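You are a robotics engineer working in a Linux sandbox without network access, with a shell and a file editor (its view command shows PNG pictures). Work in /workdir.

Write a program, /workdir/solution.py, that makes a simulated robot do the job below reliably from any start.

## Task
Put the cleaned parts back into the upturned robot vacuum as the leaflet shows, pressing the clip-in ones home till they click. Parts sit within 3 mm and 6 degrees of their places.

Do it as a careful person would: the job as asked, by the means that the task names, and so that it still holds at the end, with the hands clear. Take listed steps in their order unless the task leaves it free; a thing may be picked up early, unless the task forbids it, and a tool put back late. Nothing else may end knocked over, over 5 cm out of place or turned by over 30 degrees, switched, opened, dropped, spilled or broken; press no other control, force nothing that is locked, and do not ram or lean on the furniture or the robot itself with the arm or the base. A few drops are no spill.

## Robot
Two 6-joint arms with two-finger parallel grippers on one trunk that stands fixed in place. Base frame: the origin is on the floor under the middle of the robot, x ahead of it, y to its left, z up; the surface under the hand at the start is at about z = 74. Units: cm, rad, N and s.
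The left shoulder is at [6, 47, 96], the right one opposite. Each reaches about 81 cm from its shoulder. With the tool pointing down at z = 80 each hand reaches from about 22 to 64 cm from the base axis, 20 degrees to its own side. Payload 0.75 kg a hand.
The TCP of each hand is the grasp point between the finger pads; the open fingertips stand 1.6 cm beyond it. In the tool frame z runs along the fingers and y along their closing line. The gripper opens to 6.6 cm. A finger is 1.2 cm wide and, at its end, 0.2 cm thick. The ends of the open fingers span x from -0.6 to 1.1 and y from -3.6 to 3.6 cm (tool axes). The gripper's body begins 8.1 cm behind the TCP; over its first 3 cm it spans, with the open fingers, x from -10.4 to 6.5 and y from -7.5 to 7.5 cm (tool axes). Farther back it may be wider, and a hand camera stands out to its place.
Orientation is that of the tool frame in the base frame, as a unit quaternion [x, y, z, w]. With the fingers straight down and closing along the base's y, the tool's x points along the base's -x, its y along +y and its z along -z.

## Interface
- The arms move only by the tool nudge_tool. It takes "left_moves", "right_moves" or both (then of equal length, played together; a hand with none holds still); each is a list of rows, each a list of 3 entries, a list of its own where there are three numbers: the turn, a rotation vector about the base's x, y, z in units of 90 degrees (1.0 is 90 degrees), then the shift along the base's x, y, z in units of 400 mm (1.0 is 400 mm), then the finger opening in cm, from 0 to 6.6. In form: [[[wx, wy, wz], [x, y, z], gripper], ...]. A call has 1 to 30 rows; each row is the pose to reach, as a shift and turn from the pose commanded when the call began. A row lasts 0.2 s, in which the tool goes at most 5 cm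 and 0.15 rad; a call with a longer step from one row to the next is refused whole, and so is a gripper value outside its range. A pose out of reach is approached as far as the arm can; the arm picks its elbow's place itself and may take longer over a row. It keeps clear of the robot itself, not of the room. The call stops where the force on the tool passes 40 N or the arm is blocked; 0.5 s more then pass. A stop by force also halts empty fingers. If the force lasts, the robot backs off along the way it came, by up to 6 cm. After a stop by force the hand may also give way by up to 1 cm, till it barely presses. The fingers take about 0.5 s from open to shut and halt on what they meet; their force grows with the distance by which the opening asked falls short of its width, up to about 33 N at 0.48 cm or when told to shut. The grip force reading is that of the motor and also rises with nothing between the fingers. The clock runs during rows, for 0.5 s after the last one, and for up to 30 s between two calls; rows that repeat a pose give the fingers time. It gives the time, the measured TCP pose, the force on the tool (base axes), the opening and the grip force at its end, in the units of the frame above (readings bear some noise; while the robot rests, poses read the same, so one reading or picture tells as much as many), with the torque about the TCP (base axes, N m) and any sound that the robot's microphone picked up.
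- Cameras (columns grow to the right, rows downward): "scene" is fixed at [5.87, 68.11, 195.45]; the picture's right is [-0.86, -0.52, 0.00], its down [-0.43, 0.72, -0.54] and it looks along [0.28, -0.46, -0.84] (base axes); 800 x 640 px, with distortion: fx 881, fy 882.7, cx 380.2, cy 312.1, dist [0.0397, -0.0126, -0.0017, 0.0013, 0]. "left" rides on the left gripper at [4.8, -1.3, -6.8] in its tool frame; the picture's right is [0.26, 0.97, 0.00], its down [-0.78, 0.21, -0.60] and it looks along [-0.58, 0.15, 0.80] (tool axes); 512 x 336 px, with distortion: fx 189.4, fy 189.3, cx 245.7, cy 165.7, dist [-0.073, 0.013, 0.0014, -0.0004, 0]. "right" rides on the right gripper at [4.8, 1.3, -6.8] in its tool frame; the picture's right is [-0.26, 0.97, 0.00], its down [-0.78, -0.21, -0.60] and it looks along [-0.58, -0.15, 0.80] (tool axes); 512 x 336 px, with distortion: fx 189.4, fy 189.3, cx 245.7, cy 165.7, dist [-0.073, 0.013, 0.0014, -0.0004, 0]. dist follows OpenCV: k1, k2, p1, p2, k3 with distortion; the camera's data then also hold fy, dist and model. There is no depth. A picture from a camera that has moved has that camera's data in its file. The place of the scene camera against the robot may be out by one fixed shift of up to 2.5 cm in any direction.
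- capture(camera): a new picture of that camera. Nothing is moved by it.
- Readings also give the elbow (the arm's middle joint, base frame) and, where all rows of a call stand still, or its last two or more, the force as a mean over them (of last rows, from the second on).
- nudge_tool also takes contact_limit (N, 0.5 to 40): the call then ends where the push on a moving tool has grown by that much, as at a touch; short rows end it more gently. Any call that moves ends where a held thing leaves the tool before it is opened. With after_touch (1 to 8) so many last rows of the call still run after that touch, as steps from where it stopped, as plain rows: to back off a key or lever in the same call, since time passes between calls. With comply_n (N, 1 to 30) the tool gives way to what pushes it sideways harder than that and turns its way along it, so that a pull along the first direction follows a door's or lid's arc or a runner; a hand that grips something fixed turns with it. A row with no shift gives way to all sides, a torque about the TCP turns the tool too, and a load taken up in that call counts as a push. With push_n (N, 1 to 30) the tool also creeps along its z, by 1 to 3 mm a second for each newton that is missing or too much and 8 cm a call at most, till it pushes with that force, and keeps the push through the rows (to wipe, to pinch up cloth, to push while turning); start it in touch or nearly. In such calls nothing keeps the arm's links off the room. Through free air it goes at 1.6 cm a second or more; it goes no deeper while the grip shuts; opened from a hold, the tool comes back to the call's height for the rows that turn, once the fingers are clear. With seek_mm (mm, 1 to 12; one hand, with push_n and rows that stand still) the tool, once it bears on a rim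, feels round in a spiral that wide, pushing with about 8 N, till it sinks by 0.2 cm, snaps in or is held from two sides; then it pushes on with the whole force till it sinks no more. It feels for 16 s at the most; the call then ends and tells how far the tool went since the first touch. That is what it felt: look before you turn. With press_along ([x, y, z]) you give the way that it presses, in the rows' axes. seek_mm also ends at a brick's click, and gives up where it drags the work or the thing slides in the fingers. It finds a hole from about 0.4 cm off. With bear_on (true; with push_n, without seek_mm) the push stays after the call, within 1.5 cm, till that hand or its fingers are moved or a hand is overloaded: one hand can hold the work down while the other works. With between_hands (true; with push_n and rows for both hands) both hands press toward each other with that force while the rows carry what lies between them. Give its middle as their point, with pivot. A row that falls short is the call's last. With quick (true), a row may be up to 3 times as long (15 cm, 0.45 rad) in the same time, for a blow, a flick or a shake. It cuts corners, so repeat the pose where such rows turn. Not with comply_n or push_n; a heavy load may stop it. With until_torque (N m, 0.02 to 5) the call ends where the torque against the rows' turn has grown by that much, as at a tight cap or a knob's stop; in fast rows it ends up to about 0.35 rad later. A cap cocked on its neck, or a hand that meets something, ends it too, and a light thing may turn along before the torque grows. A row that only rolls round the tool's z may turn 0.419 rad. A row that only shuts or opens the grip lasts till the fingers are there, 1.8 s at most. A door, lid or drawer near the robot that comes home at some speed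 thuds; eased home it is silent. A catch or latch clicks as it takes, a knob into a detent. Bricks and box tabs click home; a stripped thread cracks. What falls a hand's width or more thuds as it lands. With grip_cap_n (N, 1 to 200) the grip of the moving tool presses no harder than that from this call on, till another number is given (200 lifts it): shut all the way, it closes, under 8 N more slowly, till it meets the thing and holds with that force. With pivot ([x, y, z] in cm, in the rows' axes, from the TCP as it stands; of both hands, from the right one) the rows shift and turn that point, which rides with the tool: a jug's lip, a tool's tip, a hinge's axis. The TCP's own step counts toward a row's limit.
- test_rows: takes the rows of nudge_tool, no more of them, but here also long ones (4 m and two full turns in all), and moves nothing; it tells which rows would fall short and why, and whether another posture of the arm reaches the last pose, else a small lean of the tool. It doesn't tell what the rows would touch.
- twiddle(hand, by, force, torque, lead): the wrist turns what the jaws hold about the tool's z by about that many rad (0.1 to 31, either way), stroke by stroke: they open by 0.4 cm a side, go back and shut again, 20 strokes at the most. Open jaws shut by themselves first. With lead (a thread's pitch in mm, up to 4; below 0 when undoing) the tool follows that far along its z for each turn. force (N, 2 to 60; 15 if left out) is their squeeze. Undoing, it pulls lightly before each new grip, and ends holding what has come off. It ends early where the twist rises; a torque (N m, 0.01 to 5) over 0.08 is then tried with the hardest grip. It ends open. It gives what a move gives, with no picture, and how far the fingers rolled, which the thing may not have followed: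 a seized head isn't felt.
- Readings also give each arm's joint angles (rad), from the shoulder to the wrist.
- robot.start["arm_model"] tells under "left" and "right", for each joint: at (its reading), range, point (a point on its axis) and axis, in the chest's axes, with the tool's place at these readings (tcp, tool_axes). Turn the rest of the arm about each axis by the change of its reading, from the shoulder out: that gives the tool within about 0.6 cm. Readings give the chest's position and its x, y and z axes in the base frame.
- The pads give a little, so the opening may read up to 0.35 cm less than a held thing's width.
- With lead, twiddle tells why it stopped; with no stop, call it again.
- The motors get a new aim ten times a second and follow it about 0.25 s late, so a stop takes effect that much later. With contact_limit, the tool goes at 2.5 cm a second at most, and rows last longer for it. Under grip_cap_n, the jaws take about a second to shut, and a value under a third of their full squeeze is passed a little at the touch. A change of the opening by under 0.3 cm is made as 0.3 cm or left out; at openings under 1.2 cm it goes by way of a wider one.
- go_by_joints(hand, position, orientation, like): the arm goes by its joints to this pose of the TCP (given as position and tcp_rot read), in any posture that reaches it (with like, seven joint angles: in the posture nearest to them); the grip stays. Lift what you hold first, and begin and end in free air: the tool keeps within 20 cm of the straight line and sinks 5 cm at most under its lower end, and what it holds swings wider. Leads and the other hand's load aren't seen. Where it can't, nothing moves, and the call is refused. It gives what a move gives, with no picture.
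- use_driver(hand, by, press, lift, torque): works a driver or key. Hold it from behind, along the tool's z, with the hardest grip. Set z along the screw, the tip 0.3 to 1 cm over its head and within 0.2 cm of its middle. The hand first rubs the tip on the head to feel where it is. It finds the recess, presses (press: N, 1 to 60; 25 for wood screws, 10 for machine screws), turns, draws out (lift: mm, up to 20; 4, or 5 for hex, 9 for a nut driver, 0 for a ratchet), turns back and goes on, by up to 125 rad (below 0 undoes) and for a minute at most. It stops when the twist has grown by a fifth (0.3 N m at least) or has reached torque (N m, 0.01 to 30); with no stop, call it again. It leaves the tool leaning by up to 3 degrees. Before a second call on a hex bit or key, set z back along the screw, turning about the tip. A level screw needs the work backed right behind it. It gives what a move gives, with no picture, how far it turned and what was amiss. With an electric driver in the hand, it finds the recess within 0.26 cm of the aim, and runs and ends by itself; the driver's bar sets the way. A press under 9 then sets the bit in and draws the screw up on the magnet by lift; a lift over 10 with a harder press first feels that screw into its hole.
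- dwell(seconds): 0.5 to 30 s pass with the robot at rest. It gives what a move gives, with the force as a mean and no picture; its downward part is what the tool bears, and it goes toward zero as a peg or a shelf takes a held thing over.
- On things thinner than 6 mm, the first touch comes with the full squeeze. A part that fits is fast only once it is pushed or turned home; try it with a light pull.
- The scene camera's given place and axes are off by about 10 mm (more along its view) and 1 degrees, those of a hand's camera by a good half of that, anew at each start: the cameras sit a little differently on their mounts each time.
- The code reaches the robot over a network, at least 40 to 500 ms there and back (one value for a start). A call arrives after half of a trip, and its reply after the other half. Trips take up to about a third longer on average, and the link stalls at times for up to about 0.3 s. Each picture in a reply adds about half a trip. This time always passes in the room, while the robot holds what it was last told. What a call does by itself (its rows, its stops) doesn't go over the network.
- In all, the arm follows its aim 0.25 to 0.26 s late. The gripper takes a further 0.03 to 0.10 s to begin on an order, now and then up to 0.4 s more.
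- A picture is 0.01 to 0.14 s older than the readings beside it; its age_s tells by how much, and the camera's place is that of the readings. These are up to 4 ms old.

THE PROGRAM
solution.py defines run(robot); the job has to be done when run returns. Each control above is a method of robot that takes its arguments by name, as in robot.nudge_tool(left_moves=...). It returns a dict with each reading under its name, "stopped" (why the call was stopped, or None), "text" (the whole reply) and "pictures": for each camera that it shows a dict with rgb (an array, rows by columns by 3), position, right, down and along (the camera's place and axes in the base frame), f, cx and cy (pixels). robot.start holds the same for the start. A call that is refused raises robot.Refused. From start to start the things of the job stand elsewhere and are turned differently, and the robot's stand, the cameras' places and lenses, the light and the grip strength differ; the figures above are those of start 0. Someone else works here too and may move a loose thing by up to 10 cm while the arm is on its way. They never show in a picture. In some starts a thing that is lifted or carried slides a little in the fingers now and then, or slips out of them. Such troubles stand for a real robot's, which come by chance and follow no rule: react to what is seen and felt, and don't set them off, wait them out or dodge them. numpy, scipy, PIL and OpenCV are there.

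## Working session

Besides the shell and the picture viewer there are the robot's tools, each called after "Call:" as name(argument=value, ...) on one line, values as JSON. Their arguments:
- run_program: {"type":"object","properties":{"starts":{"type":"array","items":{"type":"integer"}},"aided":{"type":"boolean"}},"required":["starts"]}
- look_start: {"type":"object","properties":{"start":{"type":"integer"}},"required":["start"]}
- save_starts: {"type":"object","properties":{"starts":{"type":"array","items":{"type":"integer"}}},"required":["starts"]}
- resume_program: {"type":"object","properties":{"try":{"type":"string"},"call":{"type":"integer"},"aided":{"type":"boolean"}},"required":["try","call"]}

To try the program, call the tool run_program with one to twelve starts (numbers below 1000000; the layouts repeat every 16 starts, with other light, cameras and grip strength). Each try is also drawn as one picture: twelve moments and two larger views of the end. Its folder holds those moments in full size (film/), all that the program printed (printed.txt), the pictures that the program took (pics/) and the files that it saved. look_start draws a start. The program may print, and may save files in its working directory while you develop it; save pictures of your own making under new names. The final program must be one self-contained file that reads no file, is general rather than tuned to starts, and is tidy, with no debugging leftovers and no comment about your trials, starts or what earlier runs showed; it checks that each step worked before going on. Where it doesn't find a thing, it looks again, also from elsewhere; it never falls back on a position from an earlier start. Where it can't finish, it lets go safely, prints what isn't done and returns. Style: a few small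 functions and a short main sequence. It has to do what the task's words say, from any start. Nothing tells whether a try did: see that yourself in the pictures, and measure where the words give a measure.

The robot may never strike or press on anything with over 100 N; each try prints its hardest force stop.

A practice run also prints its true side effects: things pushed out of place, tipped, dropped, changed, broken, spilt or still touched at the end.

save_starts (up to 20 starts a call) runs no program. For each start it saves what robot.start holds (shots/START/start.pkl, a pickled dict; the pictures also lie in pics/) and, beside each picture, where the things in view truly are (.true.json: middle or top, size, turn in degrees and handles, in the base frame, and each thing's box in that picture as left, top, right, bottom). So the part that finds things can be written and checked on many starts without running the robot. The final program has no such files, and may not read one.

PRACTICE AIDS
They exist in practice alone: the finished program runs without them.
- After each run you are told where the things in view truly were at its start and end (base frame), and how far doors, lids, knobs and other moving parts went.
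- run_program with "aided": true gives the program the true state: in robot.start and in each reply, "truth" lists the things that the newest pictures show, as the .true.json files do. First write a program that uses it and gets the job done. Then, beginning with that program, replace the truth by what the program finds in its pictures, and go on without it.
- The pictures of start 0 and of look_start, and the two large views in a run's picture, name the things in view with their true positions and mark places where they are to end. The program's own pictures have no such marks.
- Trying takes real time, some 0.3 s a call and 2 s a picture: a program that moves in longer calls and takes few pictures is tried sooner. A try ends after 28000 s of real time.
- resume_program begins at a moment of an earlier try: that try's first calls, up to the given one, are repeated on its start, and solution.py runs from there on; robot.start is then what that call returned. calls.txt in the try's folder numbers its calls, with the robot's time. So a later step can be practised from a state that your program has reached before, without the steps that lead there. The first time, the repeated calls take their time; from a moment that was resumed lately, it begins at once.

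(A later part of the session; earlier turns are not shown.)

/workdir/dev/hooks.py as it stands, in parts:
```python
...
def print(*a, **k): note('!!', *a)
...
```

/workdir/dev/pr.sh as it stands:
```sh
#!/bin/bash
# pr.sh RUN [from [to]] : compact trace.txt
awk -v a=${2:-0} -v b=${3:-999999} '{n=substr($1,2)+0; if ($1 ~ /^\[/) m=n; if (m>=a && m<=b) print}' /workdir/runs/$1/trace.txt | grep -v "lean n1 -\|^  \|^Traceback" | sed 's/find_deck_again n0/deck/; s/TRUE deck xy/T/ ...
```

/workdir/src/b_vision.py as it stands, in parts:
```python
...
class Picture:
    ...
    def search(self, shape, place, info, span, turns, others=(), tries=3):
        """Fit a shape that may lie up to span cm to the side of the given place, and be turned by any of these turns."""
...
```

View /workdir/pics/a.png

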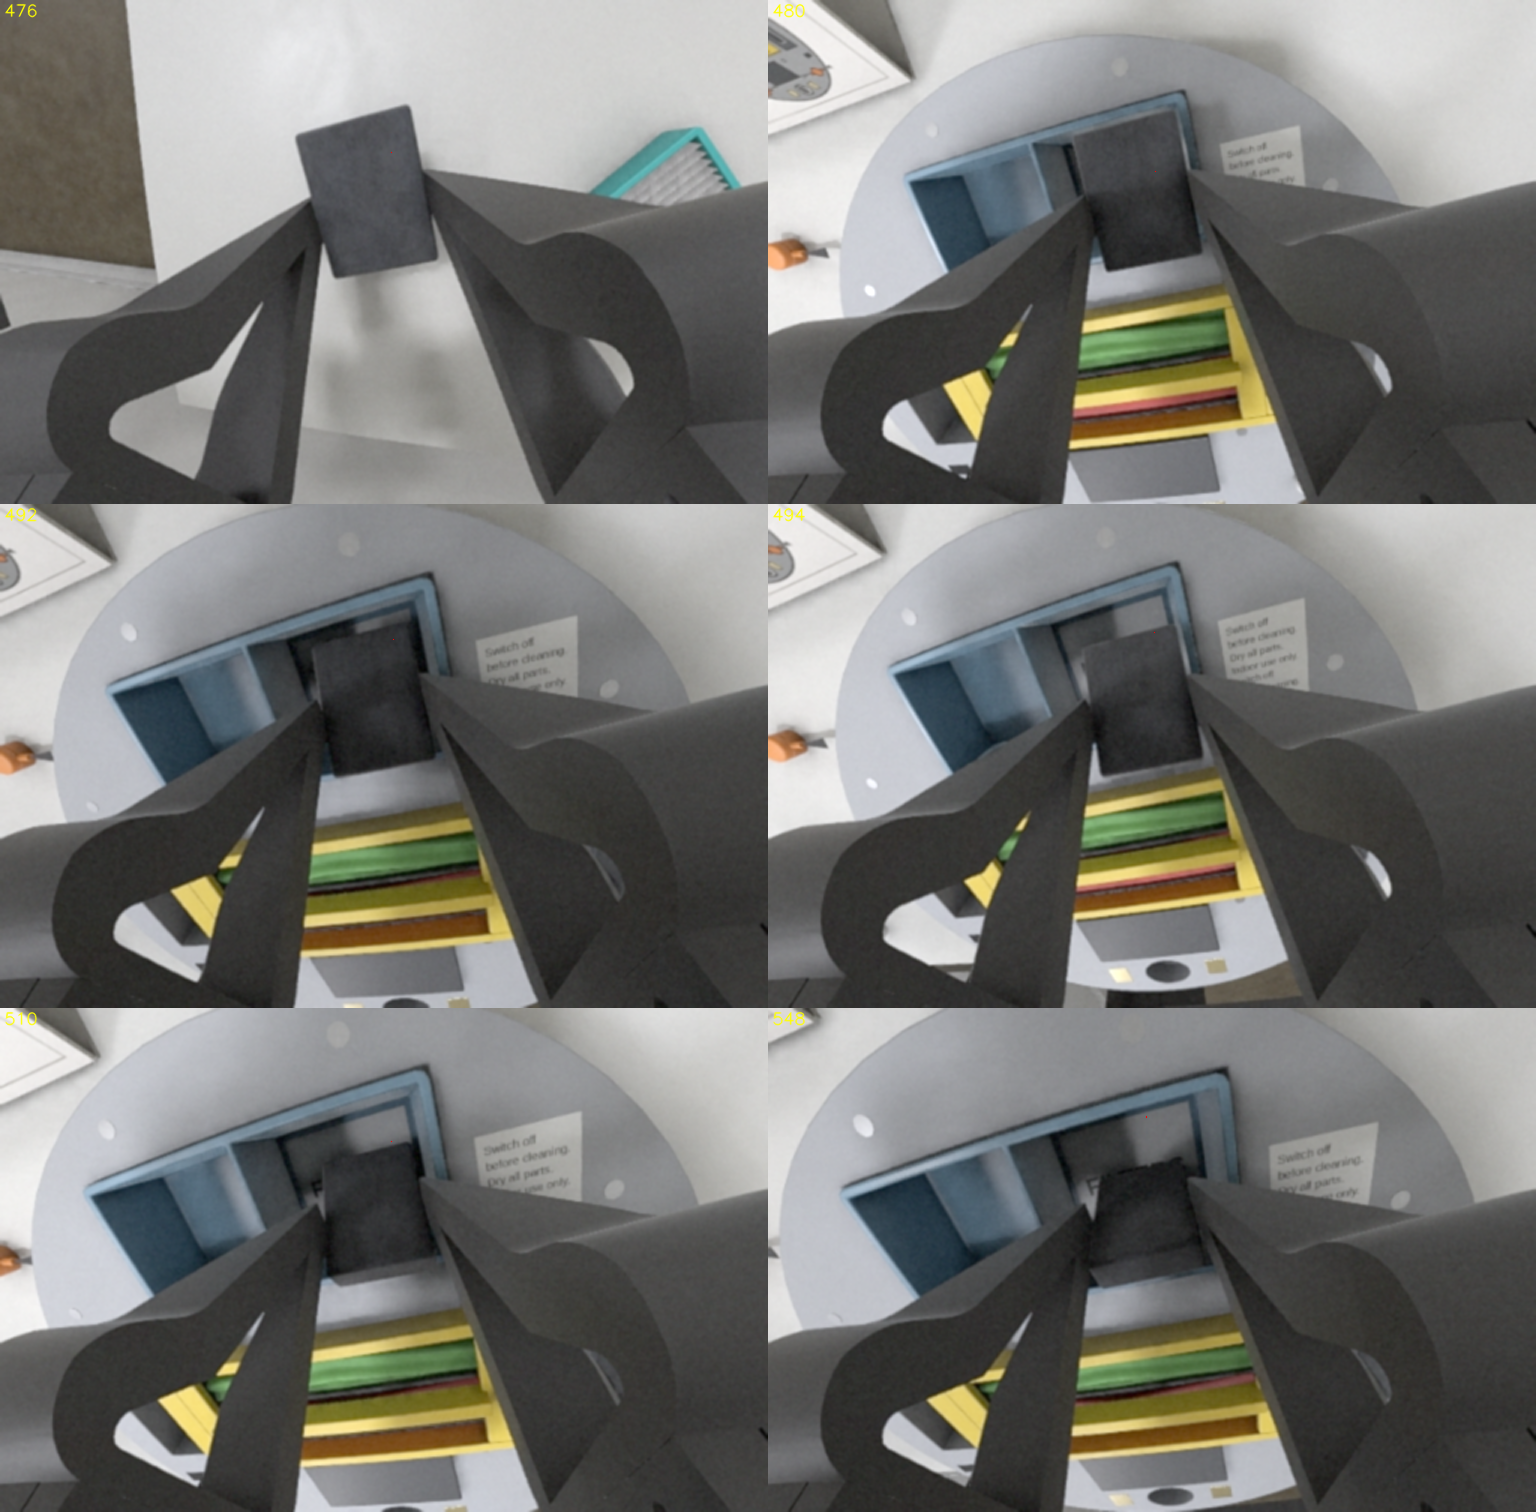

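```bash
cd /workdir; dev/pr.sh 016_start1 1344 1411 | cut -c1-170; echo; dev/pr.sh 016_start6 933 1057; echo; dev/pr.sh 016_start3 1079 1234
```

```text
[1344] choose_route n0 swivel caster left w3.1 tilt 15/15 turn 180 from [33. 28.] to [29. -8.]
[1352] approach n6 [-0.02 0.04 0.1 ] rot [-0.2 0.1 -0.1]
[1360] lower n8 above 0.06 off [-0.01 0.08] rot [-0.1 0.1 -0.2] F [1.8 0. 2. ]
[1363] chk q0.80 w2.94 held [-0.06 0.03 -0.16] [-4.4 -4.0 -1.9]
[1366] chk q0.94 w2.94 held [-0.06 0.03 -0.16] [-4.4 -4.0 -1.9]
[1366] deck q0.73 a79 d [0.13 0.03 0.05] | rel [-0.49 -0.0 2.95] [-0.7 3.1 -0.0] T [ -0.4 -12.2] foot 1.6 yaw 178 tilt 4
[1372] approach n6 [-0.04 0.04 0.06] rot [-0. 0.1 -0.3]
[1377] lower n5 above 0.40 off [-0. -0.01] rot [ 0. 0.1 -0.4] F [-3.9 6.9 3. ]
[1378] chk q1.11 w2.94 held [-0.06 0.03 -0.16] [-4.4 -4.0 -1.9]
[1378] deck q0.66 a95 d [-0.01 -0.01 -0.02] | rel [0.0 0.01 1.07] [-0.2 0.1 -0.5] T [ 0. -12.3] foot -0.4 yaw 177 tilt 6
[1391] approach n7 [-0.03 0.03 0.05] rot [-0.6 0. 0.2]
[1394] lower n3 above 1.28 off [-0. -0.16] rot [-1.2 -0.3 0. ] F [ 2.4 -6. 3.3]
[1407] lean n2 38.5 tip [28.47 -8.72 83.5 ] F [ 4.6 -8.7 5.9]
[1408] press n27 NOT HOME clicked False
[1411] deck q0.66 a301 d [-0.09 -0.1 0.05]
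[1411] lies_in_bay n3 False [-0.43 -0.43 0.64] [-12.0 22.7 2.7] T [ -0.2 -12.6] foot -1.5 yaw -179 tilt 23 vac [40.8, -11.2] -103.0
[1411] !! the swivel caster lies askew
[1411] locate n0 swivel caster at [0.43 -11.97 -0.86] [34.8 18.3 -172.9] T [ -0.2 -12.6] foot -1.5 yaw -179 tilt 23
[1411] choose_route n0 swivel caster right w3.1 tilt -2/25 turn 0 from [29. -9.] to [29. -8.]

[933] choose_route n0 cassette lid right w5.6 tilt -30/-30 turn 180 from [ 62. -28.] to [48. 4.]
[941] approach n6 [-0.16 -0.1 -0.06] rot [0.1 0.3 0.1]
[944] lower n3 above -0.15 off [-0.04 0.01] rot [-0. 0.4 -0.2] F [-7.7 -1. 2.3]
[947] chk q0.78 w5.47 held [-0.12 0.07 -0.07] [1.2 -0.5 -0.9]
[950] chk q0.62 w5.47 held [-0.12 0.07 -0.07] [1.2 -0.5 -0.9]
[950] deck q0.68 a55 d [ 0. -0.07 0.07] | rel [-0.21 0.45 3.75] [0.7 0.2 0.1] T [0. 9.7] foot 3.6 yaw -179 tilt 1
[975] approach n25 [ 0.01 -0.01 0. ] rot [0. 0.2 0.7]
[987] lower n12 above 0.08 off [0.05 0.02] rot [ 0.7 -0.1 0.4] F [8.1 7.7 3.7]
[988] chk q0.55 w5.47 held [-0.12 0.07 -0.07] [1.2 -0.5 -0.9]
[988] deck q0.52 a81 d [-0.12 0.06 -0.11] | rel [0.14 -0.03 0.62] [0.3 0.7 0.3] T [0.3 9.3] foot 0.4 yaw -179 tilt 1
[990] chk q0.58 w5.47 held [-0.12 0.07 -0.07] [1.2 -0.5 -0.9]
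[990] deck q0.57 a74 d [ 0.03 -0.02 0.03] | rel [0.51 -0.39 1.87] [-1.3 -1.0 0.5] T [0.7 8.9] foot 1.5 yaw -179 tilt 3
[1007] approach n17 [-0.03 -0. -0.01] rot [-0.1 0.4 0.3]
[1016] lower n9 above 0.03 off [-0.14 0.21] rot [0.8 0.3 1. ] F [-2.2 -0.1 1.4]
[1017] chk q0.44 w5.47 held [-0.12 0.07 -0.07] [1.2 -0.5 -0.9]
[1017] deck q0.59 a68 d [ 0.04 -0. -0.01] | rel [-0.33 -0.15 0.59] [-0.2 0.8 1.0] T [-0. 9.2] foot 0.2 yaw -179 tilt 2
[1019] chk q0.60 w5.47 held [-0.12 0.07 -0.07] [1.2 -0.5 -0.9]
[1019] deck q0.53 a81 d [-0.03 0.03 -0.01] | rel [0.53 -0.18 1.5] [-1.8 -0.7 0.8] T [0.8 9.2] foot 1.1 yaw -179 tilt 3
[1029] approach n10 [ 0.04 -0.03 0.07] rot [ 0.1 -0.3 -0. ]
[1033] lower n4 above 0.04 off [-0.02 0.17] rot [-0. 0.2 0.3] F [7. 7.9 0.8]
[1034] chk q0.47 w5.47 held [-0.12 0.07 -0.07] [1.2 -0.5 -0.9]
[1034] deck q0.56 a74 d [-0.06 0.02 -0.01] | rel [-0.15 0.02 0.5] [-0.1 0.0 0.9] T [-0. 9.4] foot 0.2 yaw -179 tilt 1
[1047] approach n6 [-0.08 0. 0.12] rot [-0.2 -0.3 0.2]
[1051] lower n4 above 1.06 off [-0.06 -0.01] rot [-0. -0.1 -0.1] F [-6.5 5.4 2.8]
[1055] HEARD snap F [ 1.8 -2.1 17.2]
[1056] lean n1 14.0 tip [48.19 3.99 81.93] F [-5.4 6.1 3.6]
[1057] press n20 HOME clicked True

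[1079] locate n0 wheel unit at [-8.3 -6.4 0.0] [0.0 -0.0 90.0] T [-8.3 -6.4] foot 0.0 yaw -90 tilt 0
[1079] choose_route n0 wheel unit right w1.9 tilt 0/0 turn 0 from [35. -5.] to [ 42. -24.]
[1089] approach n6 [-0.02 -0.07 0.02] rot [-0.1 -0.1 0.3]
[1097] lower n8 above 0.03 off [0.03 0.04] rot [ 0.1 -0.2 0.4] F [ 0.8 -0.1 1.9]
[1100] chk q0.71 w1.72 held [-0.21 -0.03 0.42] [-1.1 -3.2 0.6]
[1103] chk q0.95 w1.72 held [-0.18 -0.09 0.14] [-4.8 -1.6 0.6]
[1103] deck q0.61 a53 d [ 0.1 -0.02 0.05] | rel [-0.34 -0.25 6.77] [-1.2 1.4 -0.0] T [11.1 0.3] foot 3.5 yaw -179 tilt 2
[1109] approach n6 [ 0.02 -0.05 0.11] rot [ 0.1 -0.1 -0.2]
[1112] lower n3 above 2.80 off [ 0.09 -0.03] rot [ 0. -0.1 -0. ] F [-1.7 -3. 1.7]
[1113] chk q0.85 w1.72 held [-0.27 -0.13 -0.13] [-7.7 2.4 0.6]
[1113] deck q0.72 a52 d [-0. 0. -0.01] | rel [-0.2 -0.17 3.42] [-3.9 2.8 -0.4] T [11.4 0.6] foot -0.2 yaw -180 tilt 4
[1115] chk q0.70 w1.72 held [-0.02 -0.15 -0.92] [-12.5 -2.0 0.2]
[1115] deck q0.64 a40 d [-0.01 -0.01 -0.02] | rel [-0.36 -0.44 6.12] [-1.1 6.6 -0.0] T [11.7 0.2] foot 1.6 yaw -180 tilt 6
[1121] approach n6 [-0.02 0.13 0.72] rot [ 0.6 -0.8 0.4]
[1124] lower n3 above 3.16 off [0.03 0.22] rot [ 1. -1.2 0.5] F [-0.9 3.4 14.5]
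[1125] chk q0.72 w1.72 held [-0.1 -0.15 -1.25] [-13.8 1.3 0.8]
[1125] deck q0.77 a34 d [-0. 0.07 -0. ] | rel [-0.39 -0.22 4.35] [-2.0 2.3 -0.5] T [11.7 0.5] foot -0.5 yaw -180 tilt 12
[1127] chk q0.29 w1.72 held [-0.1 -0.15 -1.25] [-13.8 1.3 0.8]
[1127] deck q0.76 a48 d [-0.06 -0.06 0.05] | rel [0.87 -0.66 5.3] [-4.2 0.5 -1.4] T [12.9 0.1] foot 0.4 yaw -180 tilt 14
[1132] approach n5 [-0.2 0.24 1.11] rot [ 0.2 -0.1 0.8]
[1134] lower n2 above 3.23 off [-0.2 0.25] rot [ 0.2 -0.1 0.8] F [-3.7 3.5 16.2]
[1135] chk q0.69 w1.72 held [-0.48 -0.09 -1.14] [-14.1 8.2 2.2]
[1135] deck q0.81 a31 d [ 0.04 0.02 -0.05] | rel [-0.4 -0.33 4.44] [-6.5 0.2 -1.4] T [11.7 0.6] foot -0.5 yaw -179 tilt 15
[1137] chk q0.51 w1.72 held [-0.02 -0.08 -0.8] [-10.4 -1.5 -0.4]
[1137] deck q0.80 a46 d [-0.05 -0.03 0.07] | rel [1.14 -0.22 5.01] [1.2 -4.8 1.9] T [12.7 0.4] foot 0.6 yaw -179 tilt 16
[1144] approach n7 [0.12 0.11 0.51] rot [ 0.7 -0.7 -0.2]
[1147] lower n3 above 3.13 off [0.16 0.14] rot [ 1.2 -1.5 -0. ] F [ 0.8 1.8 12.5]
[1148] chk q0.75 w1.72 held [-0.22 -0.1 -0.91] [-12.0 4.0 0.1]
[1148] deck q0.76 a40 d [ 0.04 0.03 -0.05] | rel [-0.28 -0.21 4.02] [-4.0 2.8 -0.9] T [11.7 0.6] foot -0.4 yaw -180 tilt 10
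[1150] chk q0.52 w1.72 held [-0.11 -0.08 -0.42] [-7.4 -0.1 -0.4]
[1150] deck q0.78 a50 d [-0.03 -0.04 0.01] | rel [1.36 -0.68 4.65] [-2.5 -3.7 -0.7] T [12.8 0. ] foot 0.6 yaw -180 tilt 12
[1160] approach n10 [ 0.11 -0.03 0.21] rot [ 0.1 -0.3 0.2]
[1163] lower n3 above 3.18 off [0.25 0.19] rot [ 0.4 -1. 0.3] F [1.4 1. 6.1]
[1164] chk q0.84 w1.72 held [-0.17 -0.09 -0.53] [-8.0 3.1 0.1]
[1164] deck q0.78 a47 d [0. 0.05 0.01] | rel [-0.23 -0.2 3.63] [-2.2 0.9 -0.2] T [11.4 0.5] foot -0.4 yaw -180 tilt 9
[1166] chk q0.64 w1.72 held [-0.22 -0.1 0.02] [-4.6 1.6 0.3]
[1166] deck q0.69 a69 d [ 0.09 -0.36 0. ] | rel [0.65 -0.61 4.67] [-2.9 -4.1 -0.1] T [11.8 0. ] foot 1.1 yaw -179 tilt 10
[1173] approach n7 [ 0.01 -0.04 0.09] rot [ 0.1 -0.4 0.4]
[1176] lower n3 above 2.80 off [ 0.12 -0.01] rot [ 0.2 -0.5 0.5] F [-1.5 -2.6 3.6]
[1177] chk q0.88 w1.72 held [-0.34 -0.14 -0.27] [-7.4 6.1 1.0]
[1177] deck q0.72 a50 d [ 0.01 0.04 -0.02] | rel [-0.18 -0.25 3.48] [-4.1 2.9 -0.2] T [11.4 0.5] foot -0.3 yaw -179 tilt 6
[1179] chk q0.66 w1.72 held [-0.04 -0.21 -1.18] [-13.9 1.4 0.9]
[1179] deck q0.70 a40 d [ 0.04 -0. -0.02] | rel [-0.33 -0.64 6.22] [-0.9 8.1 -0.2] T [11.8 0.1] foot 1.4 yaw -179 tilt 7
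[1184] approach n5 [-0.08 0.19 0.89] rot [ 0.2 -0.3 -0.5]
[1186] lower n2 above 3.07 off [-0.07 0.2 ] rot [ 0.2 -0.3 -0.5] F [-1.5 3.2 13.6]
[1187] chk q0.66 w1.72 held [-0.22 -0.26 -1.05] [-15.9 5.7 1.1]
[1187] deck q0.78 a31 d [-0.01 0.05 -0. ] | rel [-0.39 -0.25 4.13] [-3.9 2.2 -1.1] T [11.7 0.6] foot -0.6 yaw -180 tilt 15
[1189] chk q0.55 w1.72 held [-0.03 -0.19 -1.01] [-13.2 0.7 -0.1]
[1189] deck q0.77 a44 d [-0.07 -0.05 0.06] | rel [0.93 -0.31 5.29] [-0.9 -2.1 0.1] T [12.7 0.4] foot 0.7 yaw -180 tilt 17
[1194] approach n5 [-0.13 0.2 0.71] rot [ 0.4 -0.3 0.2]
[1197] lower n3 above 3.02 off [-0.16 0.22] rot [ 0.5 -0.3 0.2] F [-5.7 2.5 10.2]
[1198] chk q0.68 w1.72 held [-0.2 -0.19 -1.11] [-15.1 4.9 0.8]
[1198] deck q0.76 a32 d [ 0.02 0.06 -0.03] | rel [-0.36 -0.24 4.16] [-3.8 2.3 -1.0] T [11.8 0.6] foot -0.5 yaw -180 tilt 14
[1200] chk q0.37 w1.72 held [-0.2 -0.19 -1.11] [-15.1 4.9 0.8]
[1200] deck q0.77 a46 d [-0.03 -0.05 0.04] | rel [0.71 -0.25 5.63] [-5.2 0.9 -1.9] T [12.7 0.6] foot 0.9 yaw -180 tilt 15
[1205] approach n5 [-0.21 0.29 0.98] rot [ 0.1 -0.1 -0.2]
[1207] lower n2 above 3.15 off [-0.2 0.29] rot [ 0.1 -0. -0.2] F [-8.5 -0.6 13.8]
[1208] chk q0.67 w1.72 held [-0.41 -0.24 -0.93] [-17.1 10.0 1.4]
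[1208] deck q0.81 a28 d [0. 0. 0.] | rel [-0.38 -0.33 4.18] [-5.0 2.1 -1.4] T [11.7 0.6] foot -0.6 yaw -180 tilt 17
[1210] chk q0.28 w1.72 held [-0.41 -0.24 -0.93] [-17.1 10.0 1.4]
[1210] deck q0.81 a45 d [ 0.03 -0.03 -0.05] | rel [0.65 -0.4 5.48] [-6.4 0.6 -1.8] T [12.7 0.6] foot 0.8 yaw -180 tilt 18
[1215] approach n5 [0.01 0.26 1.16] rot [ 0.5 -0.8 0.9]
[1218] lower n3 above 3.17 off [0.39 0.16] rot [ 0.9 -1.7 1. ] F [ 2.9 5.7 11.7]
[1219] chk q0.61 w1.72 held [-0.11 -0.27 -1.35] [-20.0 15.2 3.0]
[1219] deck q0.84 a21 d [0. 0. 0.] | rel [-0.45 -0.51 4.65] [-3.2 4.0 -1.0] T [12. 0.9] foot -0.5 yaw -179 tilt 17
[1220] !! the wheel unit does not go into its place
[1223] chk q0.18 w1.72 held [-0.11 -0.27 -1.35] [-20.0 15.2 3.0]
[1227] approach n4 [-0.23 0.37 1.2 ] rot [ 0.4 -0.1 0.5]
[1231] lower n4 above 1.66 off [-0.16 0.76] rot [ 1.1 -0.4 1. ] F [-6.2 -1.3 8.2]
[1234] locate n0 wheel unit at [-7.97 -6.09 0.49] [-0.4 -3.5 90.6] T [-9.3 -5.7] foot -0.1 yaw -87 tilt 28
[1234] choose_route n0 wheel unit right w1.9 tilt 3/5 turn 180 from [35. -5.] to [ 41. -24.]
```

```bash
cd /workdir; grep -h STOP runs/016_*/trace.txt runs/015_*/trace.txt | sed 's/^\[[0-9]*\]//; s/row [0-9]*//g; s/[0-9.]\+ cm/N cm/g' | sort | uniq -c | sort -rn | cut -c1-420 | head -30; cat src/c_robot_model.py src/g_plan.py
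```

```text
    189  STOP None [('left hand out of reach, approached as far as the arm can', " (: the arm would meet the robot's body; short by N cm and 0.0 rad)")]
     24  STOP None [('right hand out of reach, approached as far as the arm can', " (: the arm would meet the robot's body; short by N cm and 0.0 rad)")]
     10  STOP None [('right hand out of reach, approached as far as the arm can', ' (: joint 2 at its end (1 is at the shoulder); short by N cm and 0.0 rad)')]
      8  STOP None [('right hand out of reach, approached as far as the arm can', ' (: joint 6 at its end (1 is at the shoulder); short by N cm and 0.017 rad)')]
      6  STOP None [('left hand out of reach, approached as far as the arm can', " (: the arm would meet the robot's body; short by N cm and 0.017 rad)")]
      5  STOP None [('right hand out of reach, approached as far as the arm can', ' (: joint 6 at its end (1 is at the shoulder); short by N cm and 0.0 rad)')]
      4  STOP None [('right hand out of reach, approached as far as the arm can', " (: the arm would meet the robot's body; short by N cm and 0.017 rad)")]
      2  STOP stopped in  (right hand): the force on the tool passed its limit at 42 N (the readings are from after the stop); the commanded pose is now the measured one []
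      2  STOP stopped in  (right hand): the force on the tool passed its limit at 40 N (the readings are from after the stop); the commanded pose is now the measured one []
      2  STOP None [('right hand out of reach, approached as far as the arm can', ' (: joint 6 at its end (1 is at the shoulder); short by N cm and 0.07 rad)')]
      2  STOP None [('right hand out of reach, approached as far as the arm can', ' (: joint 6 at its end (1 is at the shoulder); short by N cm and 0.052 rad)')]
      2  STOP None [('left hand out of reach, approached as far as the arm can', " (: the arm would meet the robot's body; short by N cm and 0.035 rad)")]
      1  STOP stopped in  (right hand): the held thing left the tool; the commanded pose is now the measured one []
      1  STOP stopped in  (right hand): the force on the tool passed its limit at 46 N (the readings are from after the stop); the commanded pose is now the measured one []
      1  STOP stopped in  (left hand): the held thing left the tool; the commanded pose is now the measured one []
      1  STOP None [('right hand out of reach, approached as far as the arm can', ' (: joint 6 at its end (1 is at the shoulder); short by N cm and 0.105 rad)')]


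# ---------------------------------------------------------------- the robot's build

SHOULDER = {"left": np.array([6.0, 47.0, 96.0]), "right": np.array([6.0, -47.0, 96.0])}
MIRROR = {"left": -1, "right": 1}
UPPER_ARM, FOREARM, HAND, BEND = 30.58, 30.0, 19.97, 0.196
TIP = 1.6                       # the fingertips stand this far beyond the TCP
WIDE = 6.6
DOWN = pose(turn=np.diag([-1.0, 1.0, -1.0]))


def about(axis, angle):
    """Rotation matrices about y (1) or z (2) for an array of angles."""
    R, i, j = np.zeros(np.shape(angle) + (3, 3)), (axis + 1) % 3, (axis + 2) % 3
    R[..., axis, axis], R[..., i, i], R[..., j, j] = 1, np.cos(angle), np.cos(angle)
    R[..., j, i], R[..., i, j] = np.sin(angle), -np.sin(angle)
    return R


def links(side, q):
    """Elbow, wrist and tool pose for joint angles (one set or many)."""
    s, (waist, shoulder, elbow, roll, wrist, turn) = MIRROR[side], np.moveaxis(q, -1, 0)
    base = about(2, s * waist)
    forearm = base @ about(1, shoulder + elbow)
    knee = SHOULDER[side] + UPPER_ARM * (base @ about(1, shoulder + BEND))[..., 2]
    centre = knee + FOREARM * forearm[..., 2]
    T = np.zeros(np.shape(waist) + (4, 4))
    T[..., :3, :3] = forearm @ about(2, s * roll) @ about(1, wrist) @ about(2, s * turn)
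    T[..., :3, 3], T[..., 3, 3] = centre + HAND * T[..., :3, 2], 1
    return knee, centre, T


def forward(side, q):
    return links(side, q)[2]


def inverse(side, T, reach=60.0):
    """Joint angles for tool poses (one or many), elbow up and wrist bent down. What is too far is drawn in."""
    w = T[..., :3, 3] - HAND * T[..., :3, 2] - SHOULDER[side]
    far = np.clip(np.linalg.norm(w, axis=-1), 5, reach)
    waist, slope = np.arctan2(w[..., 1], w[..., 0]), np.arctan2(np.hypot(w[..., 0], w[..., 1]), w[..., 2])
    upper = slope - np.arccos(np.clip((UPPER_ARM ** 2 + far ** 2 - FOREARM ** 2) / (2 * UPPER_ARM * far), -1, 1))
    lower = slope + np.arccos(np.clip((FOREARM ** 2 + far ** 2 - UPPER_ARM ** 2) / (2 * FOREARM * far), -1, 1))
    M, s = np.swapaxes(about(2, waist) @ about(1, lower), -1, -2) @ T[..., :3, :3], MIRROR[side]
    return np.stack([s * waist, upper - BEND, lower - upper + BEND, s * np.arctan2(M[..., 1, 2], M[..., 0, 2]),
                     np.arccos(np.clip(M[..., 2, 2], -1, 1)), s * np.arctan2(M[..., 2, 1], -M[..., 2, 0])], -1)


def jacobian(side, q):
    """Shift and turn of the tool, in the base's axes, for each radian of each joint."""
    here, moved = forward(side, q), forward(side, q + 1e-5 * np.eye(6))
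    return np.array([np.r_[(T - here)[:3, 3], untwist(T @ inv(here))[3:]] for T in moved]).T * 1e5


def nominal_mount(side):
    s = MIRROR[side]
    u, _, v = np.linalg.svd(np.array([[-0.26 * s, 0.97, 0], [-0.78, -0.21 * s, -0.6], [-0.58, -0.15 * s, 0.8]]).T)
    return pose([4.8, 1.3 * s, -6.8], u @ v)


def finger_edges(opening):
    """The edges of the fingertips, by which a hand camera learns where it sits."""
    shape, h = Shape(0.2), opening / 2
    for k in (-1, 1):
        a, b, c, d = np.array([(-0.16, h, TIP), (0.82, h, TIP), (-0.16, h + 0.19, TIP), (0.82, h + 0.19, TIP)]) * [1, k, 1]
        A, B, C, D = np.array([(-1.57, h + 0.38, -2.4), (1.62, h + 0.38, -2.4),
                               (-0.7, h + 1.26, -0.9), (1.32, h + 1.26, -0.9)]) * [1, k, 1]
        outer, near, far = unit(np.cross([d - c, B - b, A - a], [D - c, D - b, C - a]))
        inner, outer, near, far = -k * Y, outer * np.sign(outer[1] * k), near * np.sign(near[0]), -far * np.sign(far[0])
        for u, v, n1, n2, kind in [(a, b, inner, Z, ROUND), (a, A, inner, far, ROUND), (d, D, outer, near, ROUND),
                                   (b, B, inner, near, SOLID), (c, C, outer, far, ROUND)]:
            shape.line(u, v, n1, n2, 0, kind, BLACK)
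        tip = np.array([a, b, c, d])
        shape.hull(np.r_[tip, tip + 1.8 * (np.array([A, B, C, D]) - tip)], 0.06)
    return shape


def finger_lumps(opening):
    """What the fingers hide from the hand camera."""
    shape = Shape()
    blade = [(-0.25, 0, TIP), (0.77, 0, TIP), (-0.25, 0.2, TIP), (0.77, 0.2, TIP),
             (-2.9, 0.4, -6), (2.2, 0.6, -6), (1.75, 2.2, -3), (-1.95, 2.2, -3), (-1.65, 0.35, -2.4)]
    root = [(1.75, 0.4, -1.9), (1.75, 2.2, -1.9), (2.35, 0.4, -3.5), (2.95, 2.3, -3.5), (2.35, 0.4, -7),
            (2.95, 2.3, -7), (-2.25, 0.4, -7), (-2.25, 2.3, -7), (-2.25, 2.2, -2)]
    for k in (-1, 1):
        for points in (blade, root):
            shape.hull((np.array(points) + [0, opening / 2, 0]) * [1, k, 1])
    return shape


# ---------------------------------------------------------------- choosing grasps and routes

LIMITS = np.array([(-2.2, -1.6, 0.55, -1.7, 0.3, -2.9), (2.2, 1.18, 2.7, 1.7, 2.1, 2.9)])
EASY = np.array([(-1.8, -1.0, 1.0, -0.8, 0.7, -2.4), (1.8, 0.85, 2.4, 0.8, 1.8, 2.4)])
STAND = Shape().block((-40, 17.7), both(70), (60, 82.4))
for shoulder in SHOULDER.values():
    STAND.drum(pose(shoulder), 9.5, (-20, 0), 0, ANY)
HULL = Shape().drum(pose(), RADIUS + 0.7, (-DECK_HEIGHT, 0.05), 0, ANY)
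BODY = np.r_[lattice((-0.5, 3.3), np.linspace(-7.4, 7.4, 5), (-8, -11)), lattice((-8.3, -4.5), (-3.3, 0, 3.3), (-8.3, -11)),
             lattice((-10.4,), (-3, 0, 3), (-11, -14)), lattice((6.4,), (-3, 0, 3), (-7.5, -9)), lattice((4.8,), (-3, 0, 3), (-6.2,)),
             lattice((-4, 4), (-4, 4), (-15, -20))]


def finger_points(openings):
    cuts = [(TIP, -0.2, 0.85, 0.2), (0.9, -0.45, 1.0, 0.5), (0.1, -0.7, 1.15, 0.85), (-0.9, -1.05, 1.35, 1.3),
            (-2.4, -1.6, 1.8, 2.0), (-4, -2.2, 2.9, 2.3), (-6.5, -2.9, 2.9, 2.3)]
    shut = np.array([(x, k * (y + 1e-6), z) for z, x0, x1, thick in cuts for x in (x0, x1) for y in (0, thick) for k in (-1, 1)])
    return shut + np.multiply.outer(openings, np.sign(shut) * Y / 2)


def strain(side, T):
    """How awkward tool poses are for an arm and its camera; infinite where it can't take them."""
    q = inverse(side, T)
    over = np.maximum((q - EASY[1]) / (LIMITS[1] - EASY[1]), (q - EASY[0]) / (LIMITS[0] - EASY[0])).clip(0)
    tilt = np.degrees(np.arccos(np.clip(-T[..., 2, 2], -1, 1)))
    sight = np.degrees(np.arcsin(np.clip(T[..., 2, :3] @ unit(np.array([4.5, 0, -8.4])), -1, 1)))
    cost = 3 * (over ** 2).sum(-1) + (tilt / 40) ** 2 + (np.maximum(52 - sight, 0) / 25) ** 2
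    lowest = T[..., 2, 3] + (T[..., 2, :3] @ BODY.T).min(-1)
    return np.where((over.max(-1) < 1) & (tilt < 58) & (lowest > TABLE + 0.5), cost, np.inf)


def clearance(points, obstacles):
    """For each set of points, the least room to the table, the robot's stand and the obstacles (shape, place)."""
    room = np.minimum(points[..., 2] - TABLE, STAND.room(points))
    for shape, place in obstacles:
        local = apply(inv(place), points)
        near = np.linalg.norm(local, axis=-1) < shape.extent() + 3
        room[near] = np.minimum(room[near], shape.room(local[near]))
    return room.min(-1)


def crowding(tools, openings, obstacles):
    """A cost for the hand at these poses and on its way down to them; infinite where it would hit something."""
    fingers, body = ((points @ np.swapaxes(tools[:, :3, :3], 1, 2) + tools[:, None, :3, 3]) for points in (finger_points(openings), BODY))
    near = clearance(np.concatenate([fingers, fingers + 1.5 * Z, fingers + 3 * Z], 1), obstacles)
    far = clearance(body, obstacles)
    return np.where((near < 0.03) | (far < 0.5), np.inf, 4 * (0.3 - near).clip(0) + 0.5 * (2 - far).clip(0))


def reach_costs(kind, places):
    """For each place of the part (rows), the cost of holding it there with each arm and grasp (columns)."""
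    grasps, costs = np.array([grasp.tool for grasp in kind.grasps]), []
    for some in np.array_split(places, 1 + len(places) // 30):
        tools = some[:, None] @ grasps
        above = tools + (pose(5 * Z) - pose())
        costs.append(np.hstack([strain(side, tools) + np.where(np.isfinite(strain(side, above)), 0, np.inf) for side in SHOULDER]))
    return np.vstack(costs)


def plan_route(kind, start, goals, spots, obstacles, shunned=()):
    """The cheapest way to one of the goals, if need be with stops at spots: a list of (side, grasp, place to put it)."""
    holds = [(side, grasp) for side in SHOULDER for grasp in kind.grasps]
    places = [start, *goals, *spots]
    cost = reach_costs(kind, places) + [grasp.cost / 2 for _, grasp in holds]
    cost[0] += [3 * sum(side == s and apart(grasp.tool, g.tool)[1] < 20 for s, g in shunned) for side, grasp in holds]
    cost[1:1 + len(goals)] += [25 * grasp.rough for _, grasp in holds]
    checked = set()
    for _ in range(150):
        route = cheapest_route(cost, len(goals), 3 if spots else 1)
        fresh = {place for leg in route for place in leg[::2]} - checked
        if not fresh:
            return [(*holds[hold], places[to]) for _, hold, to in route]
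        for place in fresh:
            usable = np.flatnonzero(np.isfinite(cost[place]))
            grasps = [holds[hold][1] for hold in usable]
            openings = [grasp.release if 0 < place <= len(goals) else grasp.opening for grasp in grasps]
            tools = places[place] @ np.array([grasp.tool for grasp in grasps])
            cost[place, usable] += crowding(tools, openings, obstacles + [(kind.shape, places[place])])
        checked |= fresh
    return []


def cheapest_route(cost, goals, legs):
    """Legs (from, hold, to) from place 0 to one of the next so many places."""
    left, choices, route, at = np.r_[np.inf, np.zeros(goals), np.full(len(cost) - goals - 1, np.inf)], [], [], 0
    for _ in range(legs):
        onward = cost + left[:, None]
        total = cost + onward.min(0) + 5
        choices.append((total.min(1) < left, total.argmin(1), onward.argmin(0)))
        left = np.minimum(left, total.min(1))
    for better, hold, to in choices[::-1]:
        if better[at]:
            route.append((at, hold[at], to[hold[at]]))
            at = route[-1][2]
    return route
```

```bash
cd /workdir; cat > dev/helds.py <<'E'
import re,glob,sys,numpy as np,collections
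np.set_printoptions(precision=2,suppress=True,linewidth=200)
D=collections.defaultdict(list)
for f in sorted(sum([glob.glob('/workdir/runs/%s_*/trace.txt'%r) for r in sys.argv[1:]],[])):
    kind=None
    for l in open(f):
        m=re.search(r'choose_route n0 (.*) (left|right) w([\d.]+) tilt (\S+)',l)
        if m: kind=m[1]+' '+m[3]; side=m[2]; n=0; first=None
        m=re.search(r'check n\d q([\d.]+) w([\d.]+) held \[(.*)\] \[(.*)\]',l)
        if m and kind:
            v=np.array((m[3]+' '+m[4]).split(),float); n+=1
            if n==1: D[kind].append(np.r_[float(m[1]),v,0*v,0]); first=v
            if n==2: D[kind][-1][7:13]=v-first; D[kind][-1][13]=np.any(v!=first)
for k,v in D.items():
    v=np.array(v); print('%-20s n%2d q%.2f mean %s sd %s | changed %.2f'%(k,len(v),v[:,0].mean(),v[:,1:7].mean(0),v[:,1:7].std(0),v[:,13].mean()))
E
python3 dev/helds.py 015 016; cat src/b_vision.py | sed -n 95,290p
```

```text
battery pack 3.8     n14 q1.12 mean [-0.01  0.03 -0.03  0.37 -0.04 -0.11] sd [0.12 0.03 0.19 0.8  0.27 0.37] | changed 0.07
battery cover 5.0    n15 q1.09 mean [-0.01  0.03  0.01  0.34 -0.25  0.05] sd [0.09 0.02 0.11 0.62 0.61 0.26] | changed 0.20
green roller 2.6     n15 q1.00 mean [-0.01  0.01  0.03  0.21 -0.37 -0.17] sd [0.06 0.03 0.1  0.47 1.07 0.63] | changed 0.13
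red roller 2.6       n15 q1.03 mean [-0.02 -0.    0.03 -0.35  0.37 -0.12] sd [0.09 0.02 0.11 0.44 0.99 0.59] | changed 0.00
roller guard 0.8     n17 q1.13 mean [-0.01  0.01 -0.02  0.26 -0.35  0.08] sd [0.06 0.02 0.07 0.21 0.83 0.24] | changed 0.00
dust cassette 0.2    n11 q1.16 mean [-0.08  0.   -0.03 -0.03  1.01 -0.  ] sd [0.14 0.03 0.2  0.29 2.28 0.15] | changed 0.09
foam filter 4.6      n 6 q0.91 mean [-0.14 -0.07  0.38  0.23 -2.72 -0.9 ] sd [0.23 0.09 0.29 1.92 2.14 0.91] | changed 0.83
pleated filter 5.2   n 6 q1.18 mean [ 0.02  0.   -0.01 -0.33 -0.88  0.  ] sd [0.1  0.02 0.08 0.75 0.6  0.35] | changed 0.17
cassette lid 5.6     n13 q0.93 mean [-0.11  0.03  0.08  0.47 -0.11  0.02] sd [0.16 0.04 0.12 0.79 0.98 0.85] | changed 0.23
swivel caster 3.1    n13 q0.91 mean [ 0.01  0.04 -0.16  0.08 -0.05 -0.02] sd [0.12 0.04 0.12 1.77 2.08 1.32] | changed 0.15
wheel unit 5.0       n19 q0.88 mean [-0.02  0.01  0.02 -0.13 -0.59  0.21] sd [0.14 0.02 0.14 0.34 3.65 0.4 ] | changed 0.26
wheel unit 1.9       n16 q0.85 mean [-0.05  0.03  0.02  0.45  0.86  0.15] sd [0.18 0.05 0.15 1.26 2.92 0.4 ] | changed 0.44
side brush 2.2       n17 q1.08 mean [ 0.01 -0.   -0.07 -0.49 -0.58  0.56] sd [0.12 0.02 0.13 0.54 1.11 0.83] | changed 0.00
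foam filter 5.2      n 6 q1.06 mean [-0.   -0.08  0.08 -1.   -2.52 -0.63] sd [0.17 0.09 0.14 1.15 1.43 0.71] | changed 0.67
wheel unit 5.3       n10 q0.95 mean [ 0.01 -0.   -0.06 -0.08  0.09  0.12] sd [0.06 0.02 0.04 0.26 0.54 0.23] | changed 0.00
dust cassette 5.6    n 5 q1.00 mean [-0.11 -0.02 -0.   -0.56 -0.32 -0.18] sd [0.14 0.03 0.04 0.45 0.4  0.52] | changed 0.20
pleated filter 4.6   n 7 q1.20 mean [ 0.01  0.01 -0.04 -0.23  0.04 -0.13] sd [0.06 0.01 0.06 0.33 0.71 0.37] | changed 0.14
            rate = planes[:, :3] @ rays.T
            t = room / np.where(np.abs(rate) < 1e-9, 1e-9, rate)
            hidden |= np.where(rate < 0, t, 0).max(0) < np.where(rate >= 0, t, 1).min(0)
        return hidden

    def room(self, points):
        """About how far the points lie outside the body."""
        return np.min([(points @ planes[:, :3].T - planes[:, 3]).max(-1) for planes in self.lumps], axis=0)

    def extent(self):
        return np.linalg.norm(self.rows[:, :3], axis=1).max() + 1 if len(self.rows) else np.inf

    def outline(self, T, others=()):
        """Rows seen by a camera that has the body at T; for every row its point, outward way and whether it is outline."""
        p, along, n1, n2 = self.rows[:, :12].reshape(-1, 4, 3).transpose(1, 0, 2)
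        radius, kind = self.rows[:, 12], self.rows[:, 13]
        eye = inv(T)[:3, 3]
        view = unit(p - eye)
        f1, f2 = (n1 * view).sum(1) < 0, (n2 * view).sum(1) < 0
        out = np.cross(along, p - eye)
        grown = radius / np.sqrt(np.clip(1 - radius ** 2 / ((out ** 2).sum(1) + 1e-9), 0.3, 1))
        out = unit(out) * np.where((out * np.where((kind == MARK)[:, None], n2, n1 + n2)).sum(1) < 0, -1, 1)[:, None]
        rim = (f1 != f2) & (kind != MARK)
        at = p + np.where(rim[:, None], out * grown[:, None], unit(n1 + n2) * radius[:, None])
        seen = np.where(kind == MARK, (n1 * view).sum(1) < -0.15, rim | (f1 & f2 & (kind == SOLID)))
        seen = np.flatnonzero(seen & (apply(T, at)[:, 2] > 1.5))
        seen = seen[~self.hides(eye, at[seen])]
        for other, place, margin in others:
            to = inv(place)
            seen = seen[~other.hides(to[:3, 3], apply(to @ T, at[seen]), margin)]
        return seen, at, out, rim | (kind == MARK)


def likeness(rgb, tone, lenient=1.0):
    """How well colours match a tone (0 to 1), and how strongly they show it."""
    least, most, hue, full, bright = tone
    total = rgb.sum(-1) + 0.05
    u, v = (rgb[..., 0] - rgb[..., 2]) / total, (2 * rgb[..., 1] - rgb[..., 0] - rgb[..., 2]) / total / 1.732
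    along = u * np.cos(np.radians(hue)) + v * np.sin(np.radians(hue))
    across = v * np.cos(np.radians(hue)) - u * np.sin(np.radians(hue))
    coloured = ((along - np.clip(along, 0.62 * full / lenient, 1.5 * full * max(1, lenient - 0.3))) / (0.15 * full + 1e-6)) ** 2
    coloured += (across / (0.012 + 0.07 * np.abs(along)) / lenient) ** 2
    grey = np.maximum(np.hypot(along - 0.02, across) - 0.03, 0) ** 2 / (0.03 * lenient ** 2) ** 2
    off = (total / 3 - np.clip(total / 3, least, most)) ** 2 / 0.1 ** 2 + np.where(full > 0, coloured, grey * (full == 0))
    return np.exp(-0.5 * off), np.where(full > 0, along, bright * total / 3)


def table_white(rgb):
    """The colour of the table, taken as the bright end of the picture's greys."""
    px = np.float32(rgb[::3, ::3].reshape(-1, 3))
    px = px[np.ptp(px, axis=1) < 0.22 * px.max(1)]
    level = px.mean(1)
    low, high = np.percentile(level, [80, 97])
    return np.median(px[(level >= low) & (level <= high)], axis=0)


class Picture:
    """A picture in units of the table's white, with the camera's place and the things that block its view."""

    def __init__(self, data, white, place=None):
        self.f, self.c = np.array([data["f"], data.get("fy", data["f"])]), np.array([data["cx"], data["cy"]])
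        self.dist, self.place, self.blocks, self.maps = np.array(data.get("dist", np.zeros(5))), place, [], {}
        if place is None:
            u, _, v = np.linalg.svd(np.array([data["right"], data["down"], data["along"]]).T)
            self.place = pose(data["position"], u @ v)
        self.rgb = cv2.GaussianBlur(np.float32(data["rgb"]), (0, 0), 0.7) / np.float32(white)

    def project(self, points):
        xy = points[..., :2] / np.maximum(points[..., 2:], 0.3)
        x, y = xy[..., 0], xy[..., 1]
        r2 = np.minimum(x * x + y * y, 3.5)
        k1, k2, p1, p2, k3 = self.dist
        xy = xy * (1 + r2 * (k1 + r2 * (k2 + r2 * k3)))[..., None]
        xy += np.stack([2 * p1 * x * y + p2 * (r2 + 2 * x * x), p1 * (r2 + 2 * y * y) + 2 * p2 * x * y], -1)
        return xy * self.f + self.c

    def inside(self, px, border=3):
        return np.all((px > border) & (px < np.array(self.rgb.shape[1::-1]) - 1 - border), axis=-1)

    def sample(self, px):
        return cv2.remap(self.rgb, np.float32(px), None, cv2.INTER_LINEAR, borderMode=cv2.BORDER_REPLICATE)

    def seen_from_camera(self, place, others):
        to = inv(self.place)
        return to @ place, [(shape, to @ T, margin) for shape, T, margin in [*self.blocks, *others]]

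    def probe(self, shape, T, others, reach):
        """Look for each edge point along its normal: places (pixels), their scores, and how the pose moves them."""
        seen, at, out, rim = shape.outline(T, others)
        px = self.project(apply(T, at[seen]))
        seen, px = seen[self.inside(px)], px[self.inside(px)]
        if len(seen) < 6:
            return None
        at, out, rim, rows = at[seen], out[seen], rim[seen], shape.rows[seen]
        along = self.project(apply(T, at + 0.01 * rows[:, 3:6])) - px
        share = np.minimum(1, np.linalg.norm(along, axis=1) * 25 * rows[:, 15]) * np.where(rim, 1, 0.3)
        along = unit(along)
        normal = along[:, ::-1] * [1, -1]
        normal *= np.sign(((self.project(apply(T, at + 0.01 * out)) - px) * normal).sum(1))[:, None]
        offsets = np.arange(-reach - 2, reach + 3)
        grid = px[:, None] + offsets[:, None] * normal[:, None]
        rgb = sum(self.sample(grid + k * along[:, None]) for k in (-1.3, 0, 1.3)) / 3
        jump = np.linalg.norm(rgb[:, 2:] - rgb[:, :-2], axis=2)
        a, b, c = jump[:, :-2], jump[:, 1:-1], jump[:, 2:]
        where = offsets[2:-2] + np.clip(0.5 * (a - c) / np.minimum(a - 2 * b + c, -1e-6), -0.5, 0.5)
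        inner, outer = rgb[:, :-4], rgb[:, 4:]
        contrast = b / (0.1 + (inner + outer).mean(2) / 2)
        score = (b >= a) * (b > c) * contrast ** 2 / (contrast ** 2 + 0.15 ** 2) * self.inside(grid[:, 2:-2], 1)
        tone = TONES[rows[:, 14].astype(int)].T[:, :, None]
        (own, strong), (beyond, weak) = likeness(inner, tone, 1.7), likeness(outer, tone, 1.7)
        score *= own * np.where(rim[:, None], np.where(strong >= weak, 1, 0.15), 0.8 * beyond)
        slope = np.stack([((self.project(apply(T, at + 0.001 * e)) - px) * normal).sum(1) for e in np.eye(3)], 1) * 1000
        return dict(J=np.c_[slope, np.cross(at, slope)], where=where, score=score, share=share, seen=seen, px=px, normal=normal)

    def fit(self, shape, expected, info, others=(), reaches=(10, 5, 3, 2), start=None):
        """Pull a shape onto the picture's edges, held by the prior (expected, info)."""
        T0, others = self.seen_from_camera(expected, others)
        T = T0 if start is None else inv(self.place) @ start
        for reach in reaches:
            found = self.probe(shape, T, others, reach)
            if found is None:
                return Fit(expected, 0.0, 0.0, np.zeros((6, 6)))
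            J, x, off = found["J"], np.zeros(6), untwist(inv(T0) @ T)
            for width in np.array([0.6, 0.45, 0.35, 0.3]) * reach + 0.2:
                where, weight = nearest_edges(found, J @ x, width)
                H = 2 * (J.T * weight) @ J
                x = np.linalg.solve(H + info, 2 * (J.T * weight) @ where - info @ off)
            T = T @ twist(x)
        amount = found["share"].sum()
        return Fit(self.place @ T, nearest_edges(found, J @ x, 1.0)[1].sum() / amount, amount, H)

    def edge_maps(self, spread):
        """For eight directions, how near each pixel is to an edge that runs that way."""
        if spread not in self.maps:
            gx, gy = (cv2.Sobel(self.rgb, cv2.CV_32F, i, 1 - i, scale=0.25) for i in (1, 0))
            level = 0.1 + cv2.blur(self.rgb, (5, 5)).mean(2)
            slopes = [np.linalg.norm(gx * np.cos(a) + gy * np.sin(a), axis=2) / level for a in np.arange(8) * np.pi / 8]
            edges = [np.float32(np.maximum(slopes[k] - 2 * slopes[k - 4], 0)) ** 2 for k in range(8)]
            edges = [cv2.dilate(e / (e + 0.12 ** 2), np.ones((spread, spread))) for e in edges]
            self.maps[spread] = np.float16([cv2.GaussianBlur(e, (0, 0), spread / 2.5) for e in edges])
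        return self.maps[spread]

    def sweep(self, shape, place, shifts, spread, others=()):
        """How well the shape's outline meets edges at each of these shifts (in its own axes)."""
        T, others = self.seen_from_camera(place, others)
        seen, at, _, rim = shape.outline(T, others)
        seen = seen[rim[seen] & self.inside(self.project(apply(T, at[seen])))]
        seen = seen[::max(1, len(seen) // 120)]
        if len(seen) < 6:
            return np.zeros(len(shifts))
        points, maps = apply(T, at[seen]), self.edge_maps(spread)
        way = self.project(apply(T, at[seen] + 0.01 * shape.rows[seen, 3:6])) - self.project(points)
        bins = np.round(np.arctan2(way[:, 0], -way[:, 1]) * 8 / np.pi).astype(int) % 8
        px = np.round(self.project(points + (shifts @ T[:3, :3].T)[:, None])).astype(int)
        return maps[bins, px[..., 1].clip(0, maps.shape[1] - 1), px[..., 0].clip(0, maps.shape[2] - 1)].mean(1, float)

    def search(self, shape, place, info, span, turns, others=(), tries=3):
        """Fit a shape that may lie up to span cm to the side of the given place, and be turned by any of these turns."""
        pixel = np.linalg.norm(place[:3, 3] - self.place[:3, 3]) / self.f[0]
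        grid = steps(np.ceil(span / 3 / pixel) * 3 * pixel, 3 * pixel)
        shifts, starts = lattice(grid, grid, [0]), []
        for turn in turns:
            T = turned(place, turn, (shape.rows[:, :3].min(0) + shape.rows[:, :3].max(0)) / 2)
            score = self.sweep(shape, T, shifts @ T[:3, :3], 5, others)
            starts.append((score.max(), pose(shifts[score.argmax()]) @ T))
        starts = [T for _, T in sorted(starts, key=lambda s: -s[0])[:tries]]
        return max((self.fit(shape, T, info, others, (8, 5, 3, 2)) for T in starts), key=lambda fit: fit.quality)

    def shows(self, points, others=()):
        """Which of these points of the room are in the picture and not hidden, and their pixels."""
        local = apply(inv(self.place), points)
        px = self.project(local)
        seen = self.inside(px) & (local[:, 2] > 0.55 * np.linalg.norm(local, axis=1))
        for shape, place, margin in [*self.blocks, *others]:
            to = inv(place)
            seen[seen] = ~shape.hides(apply(to, self.place[:3, 3]), apply(to, points[seen]), margin)
        return seen, px


class Fit:
    """A pose, the share of the visible edges that agree with it, their amount, and the information they give."""

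    def __init__(self, place, quality, amount, info):
        self.place, self.quality, self.amount, self.info = place, quality, amount, info


def nearest_edges(found, guess, width):
    weight = found["score"] * np.exp(-0.5 * ((found["where"] - guess[:, None]) / width) ** 2)
    best = weight.argmax(1)[:, None]
    return np.take_along_axis(found["where"], best, 1)[:, 0], np.take_along_axis(weight, best, 1)[:, 0] * found["share"]
```

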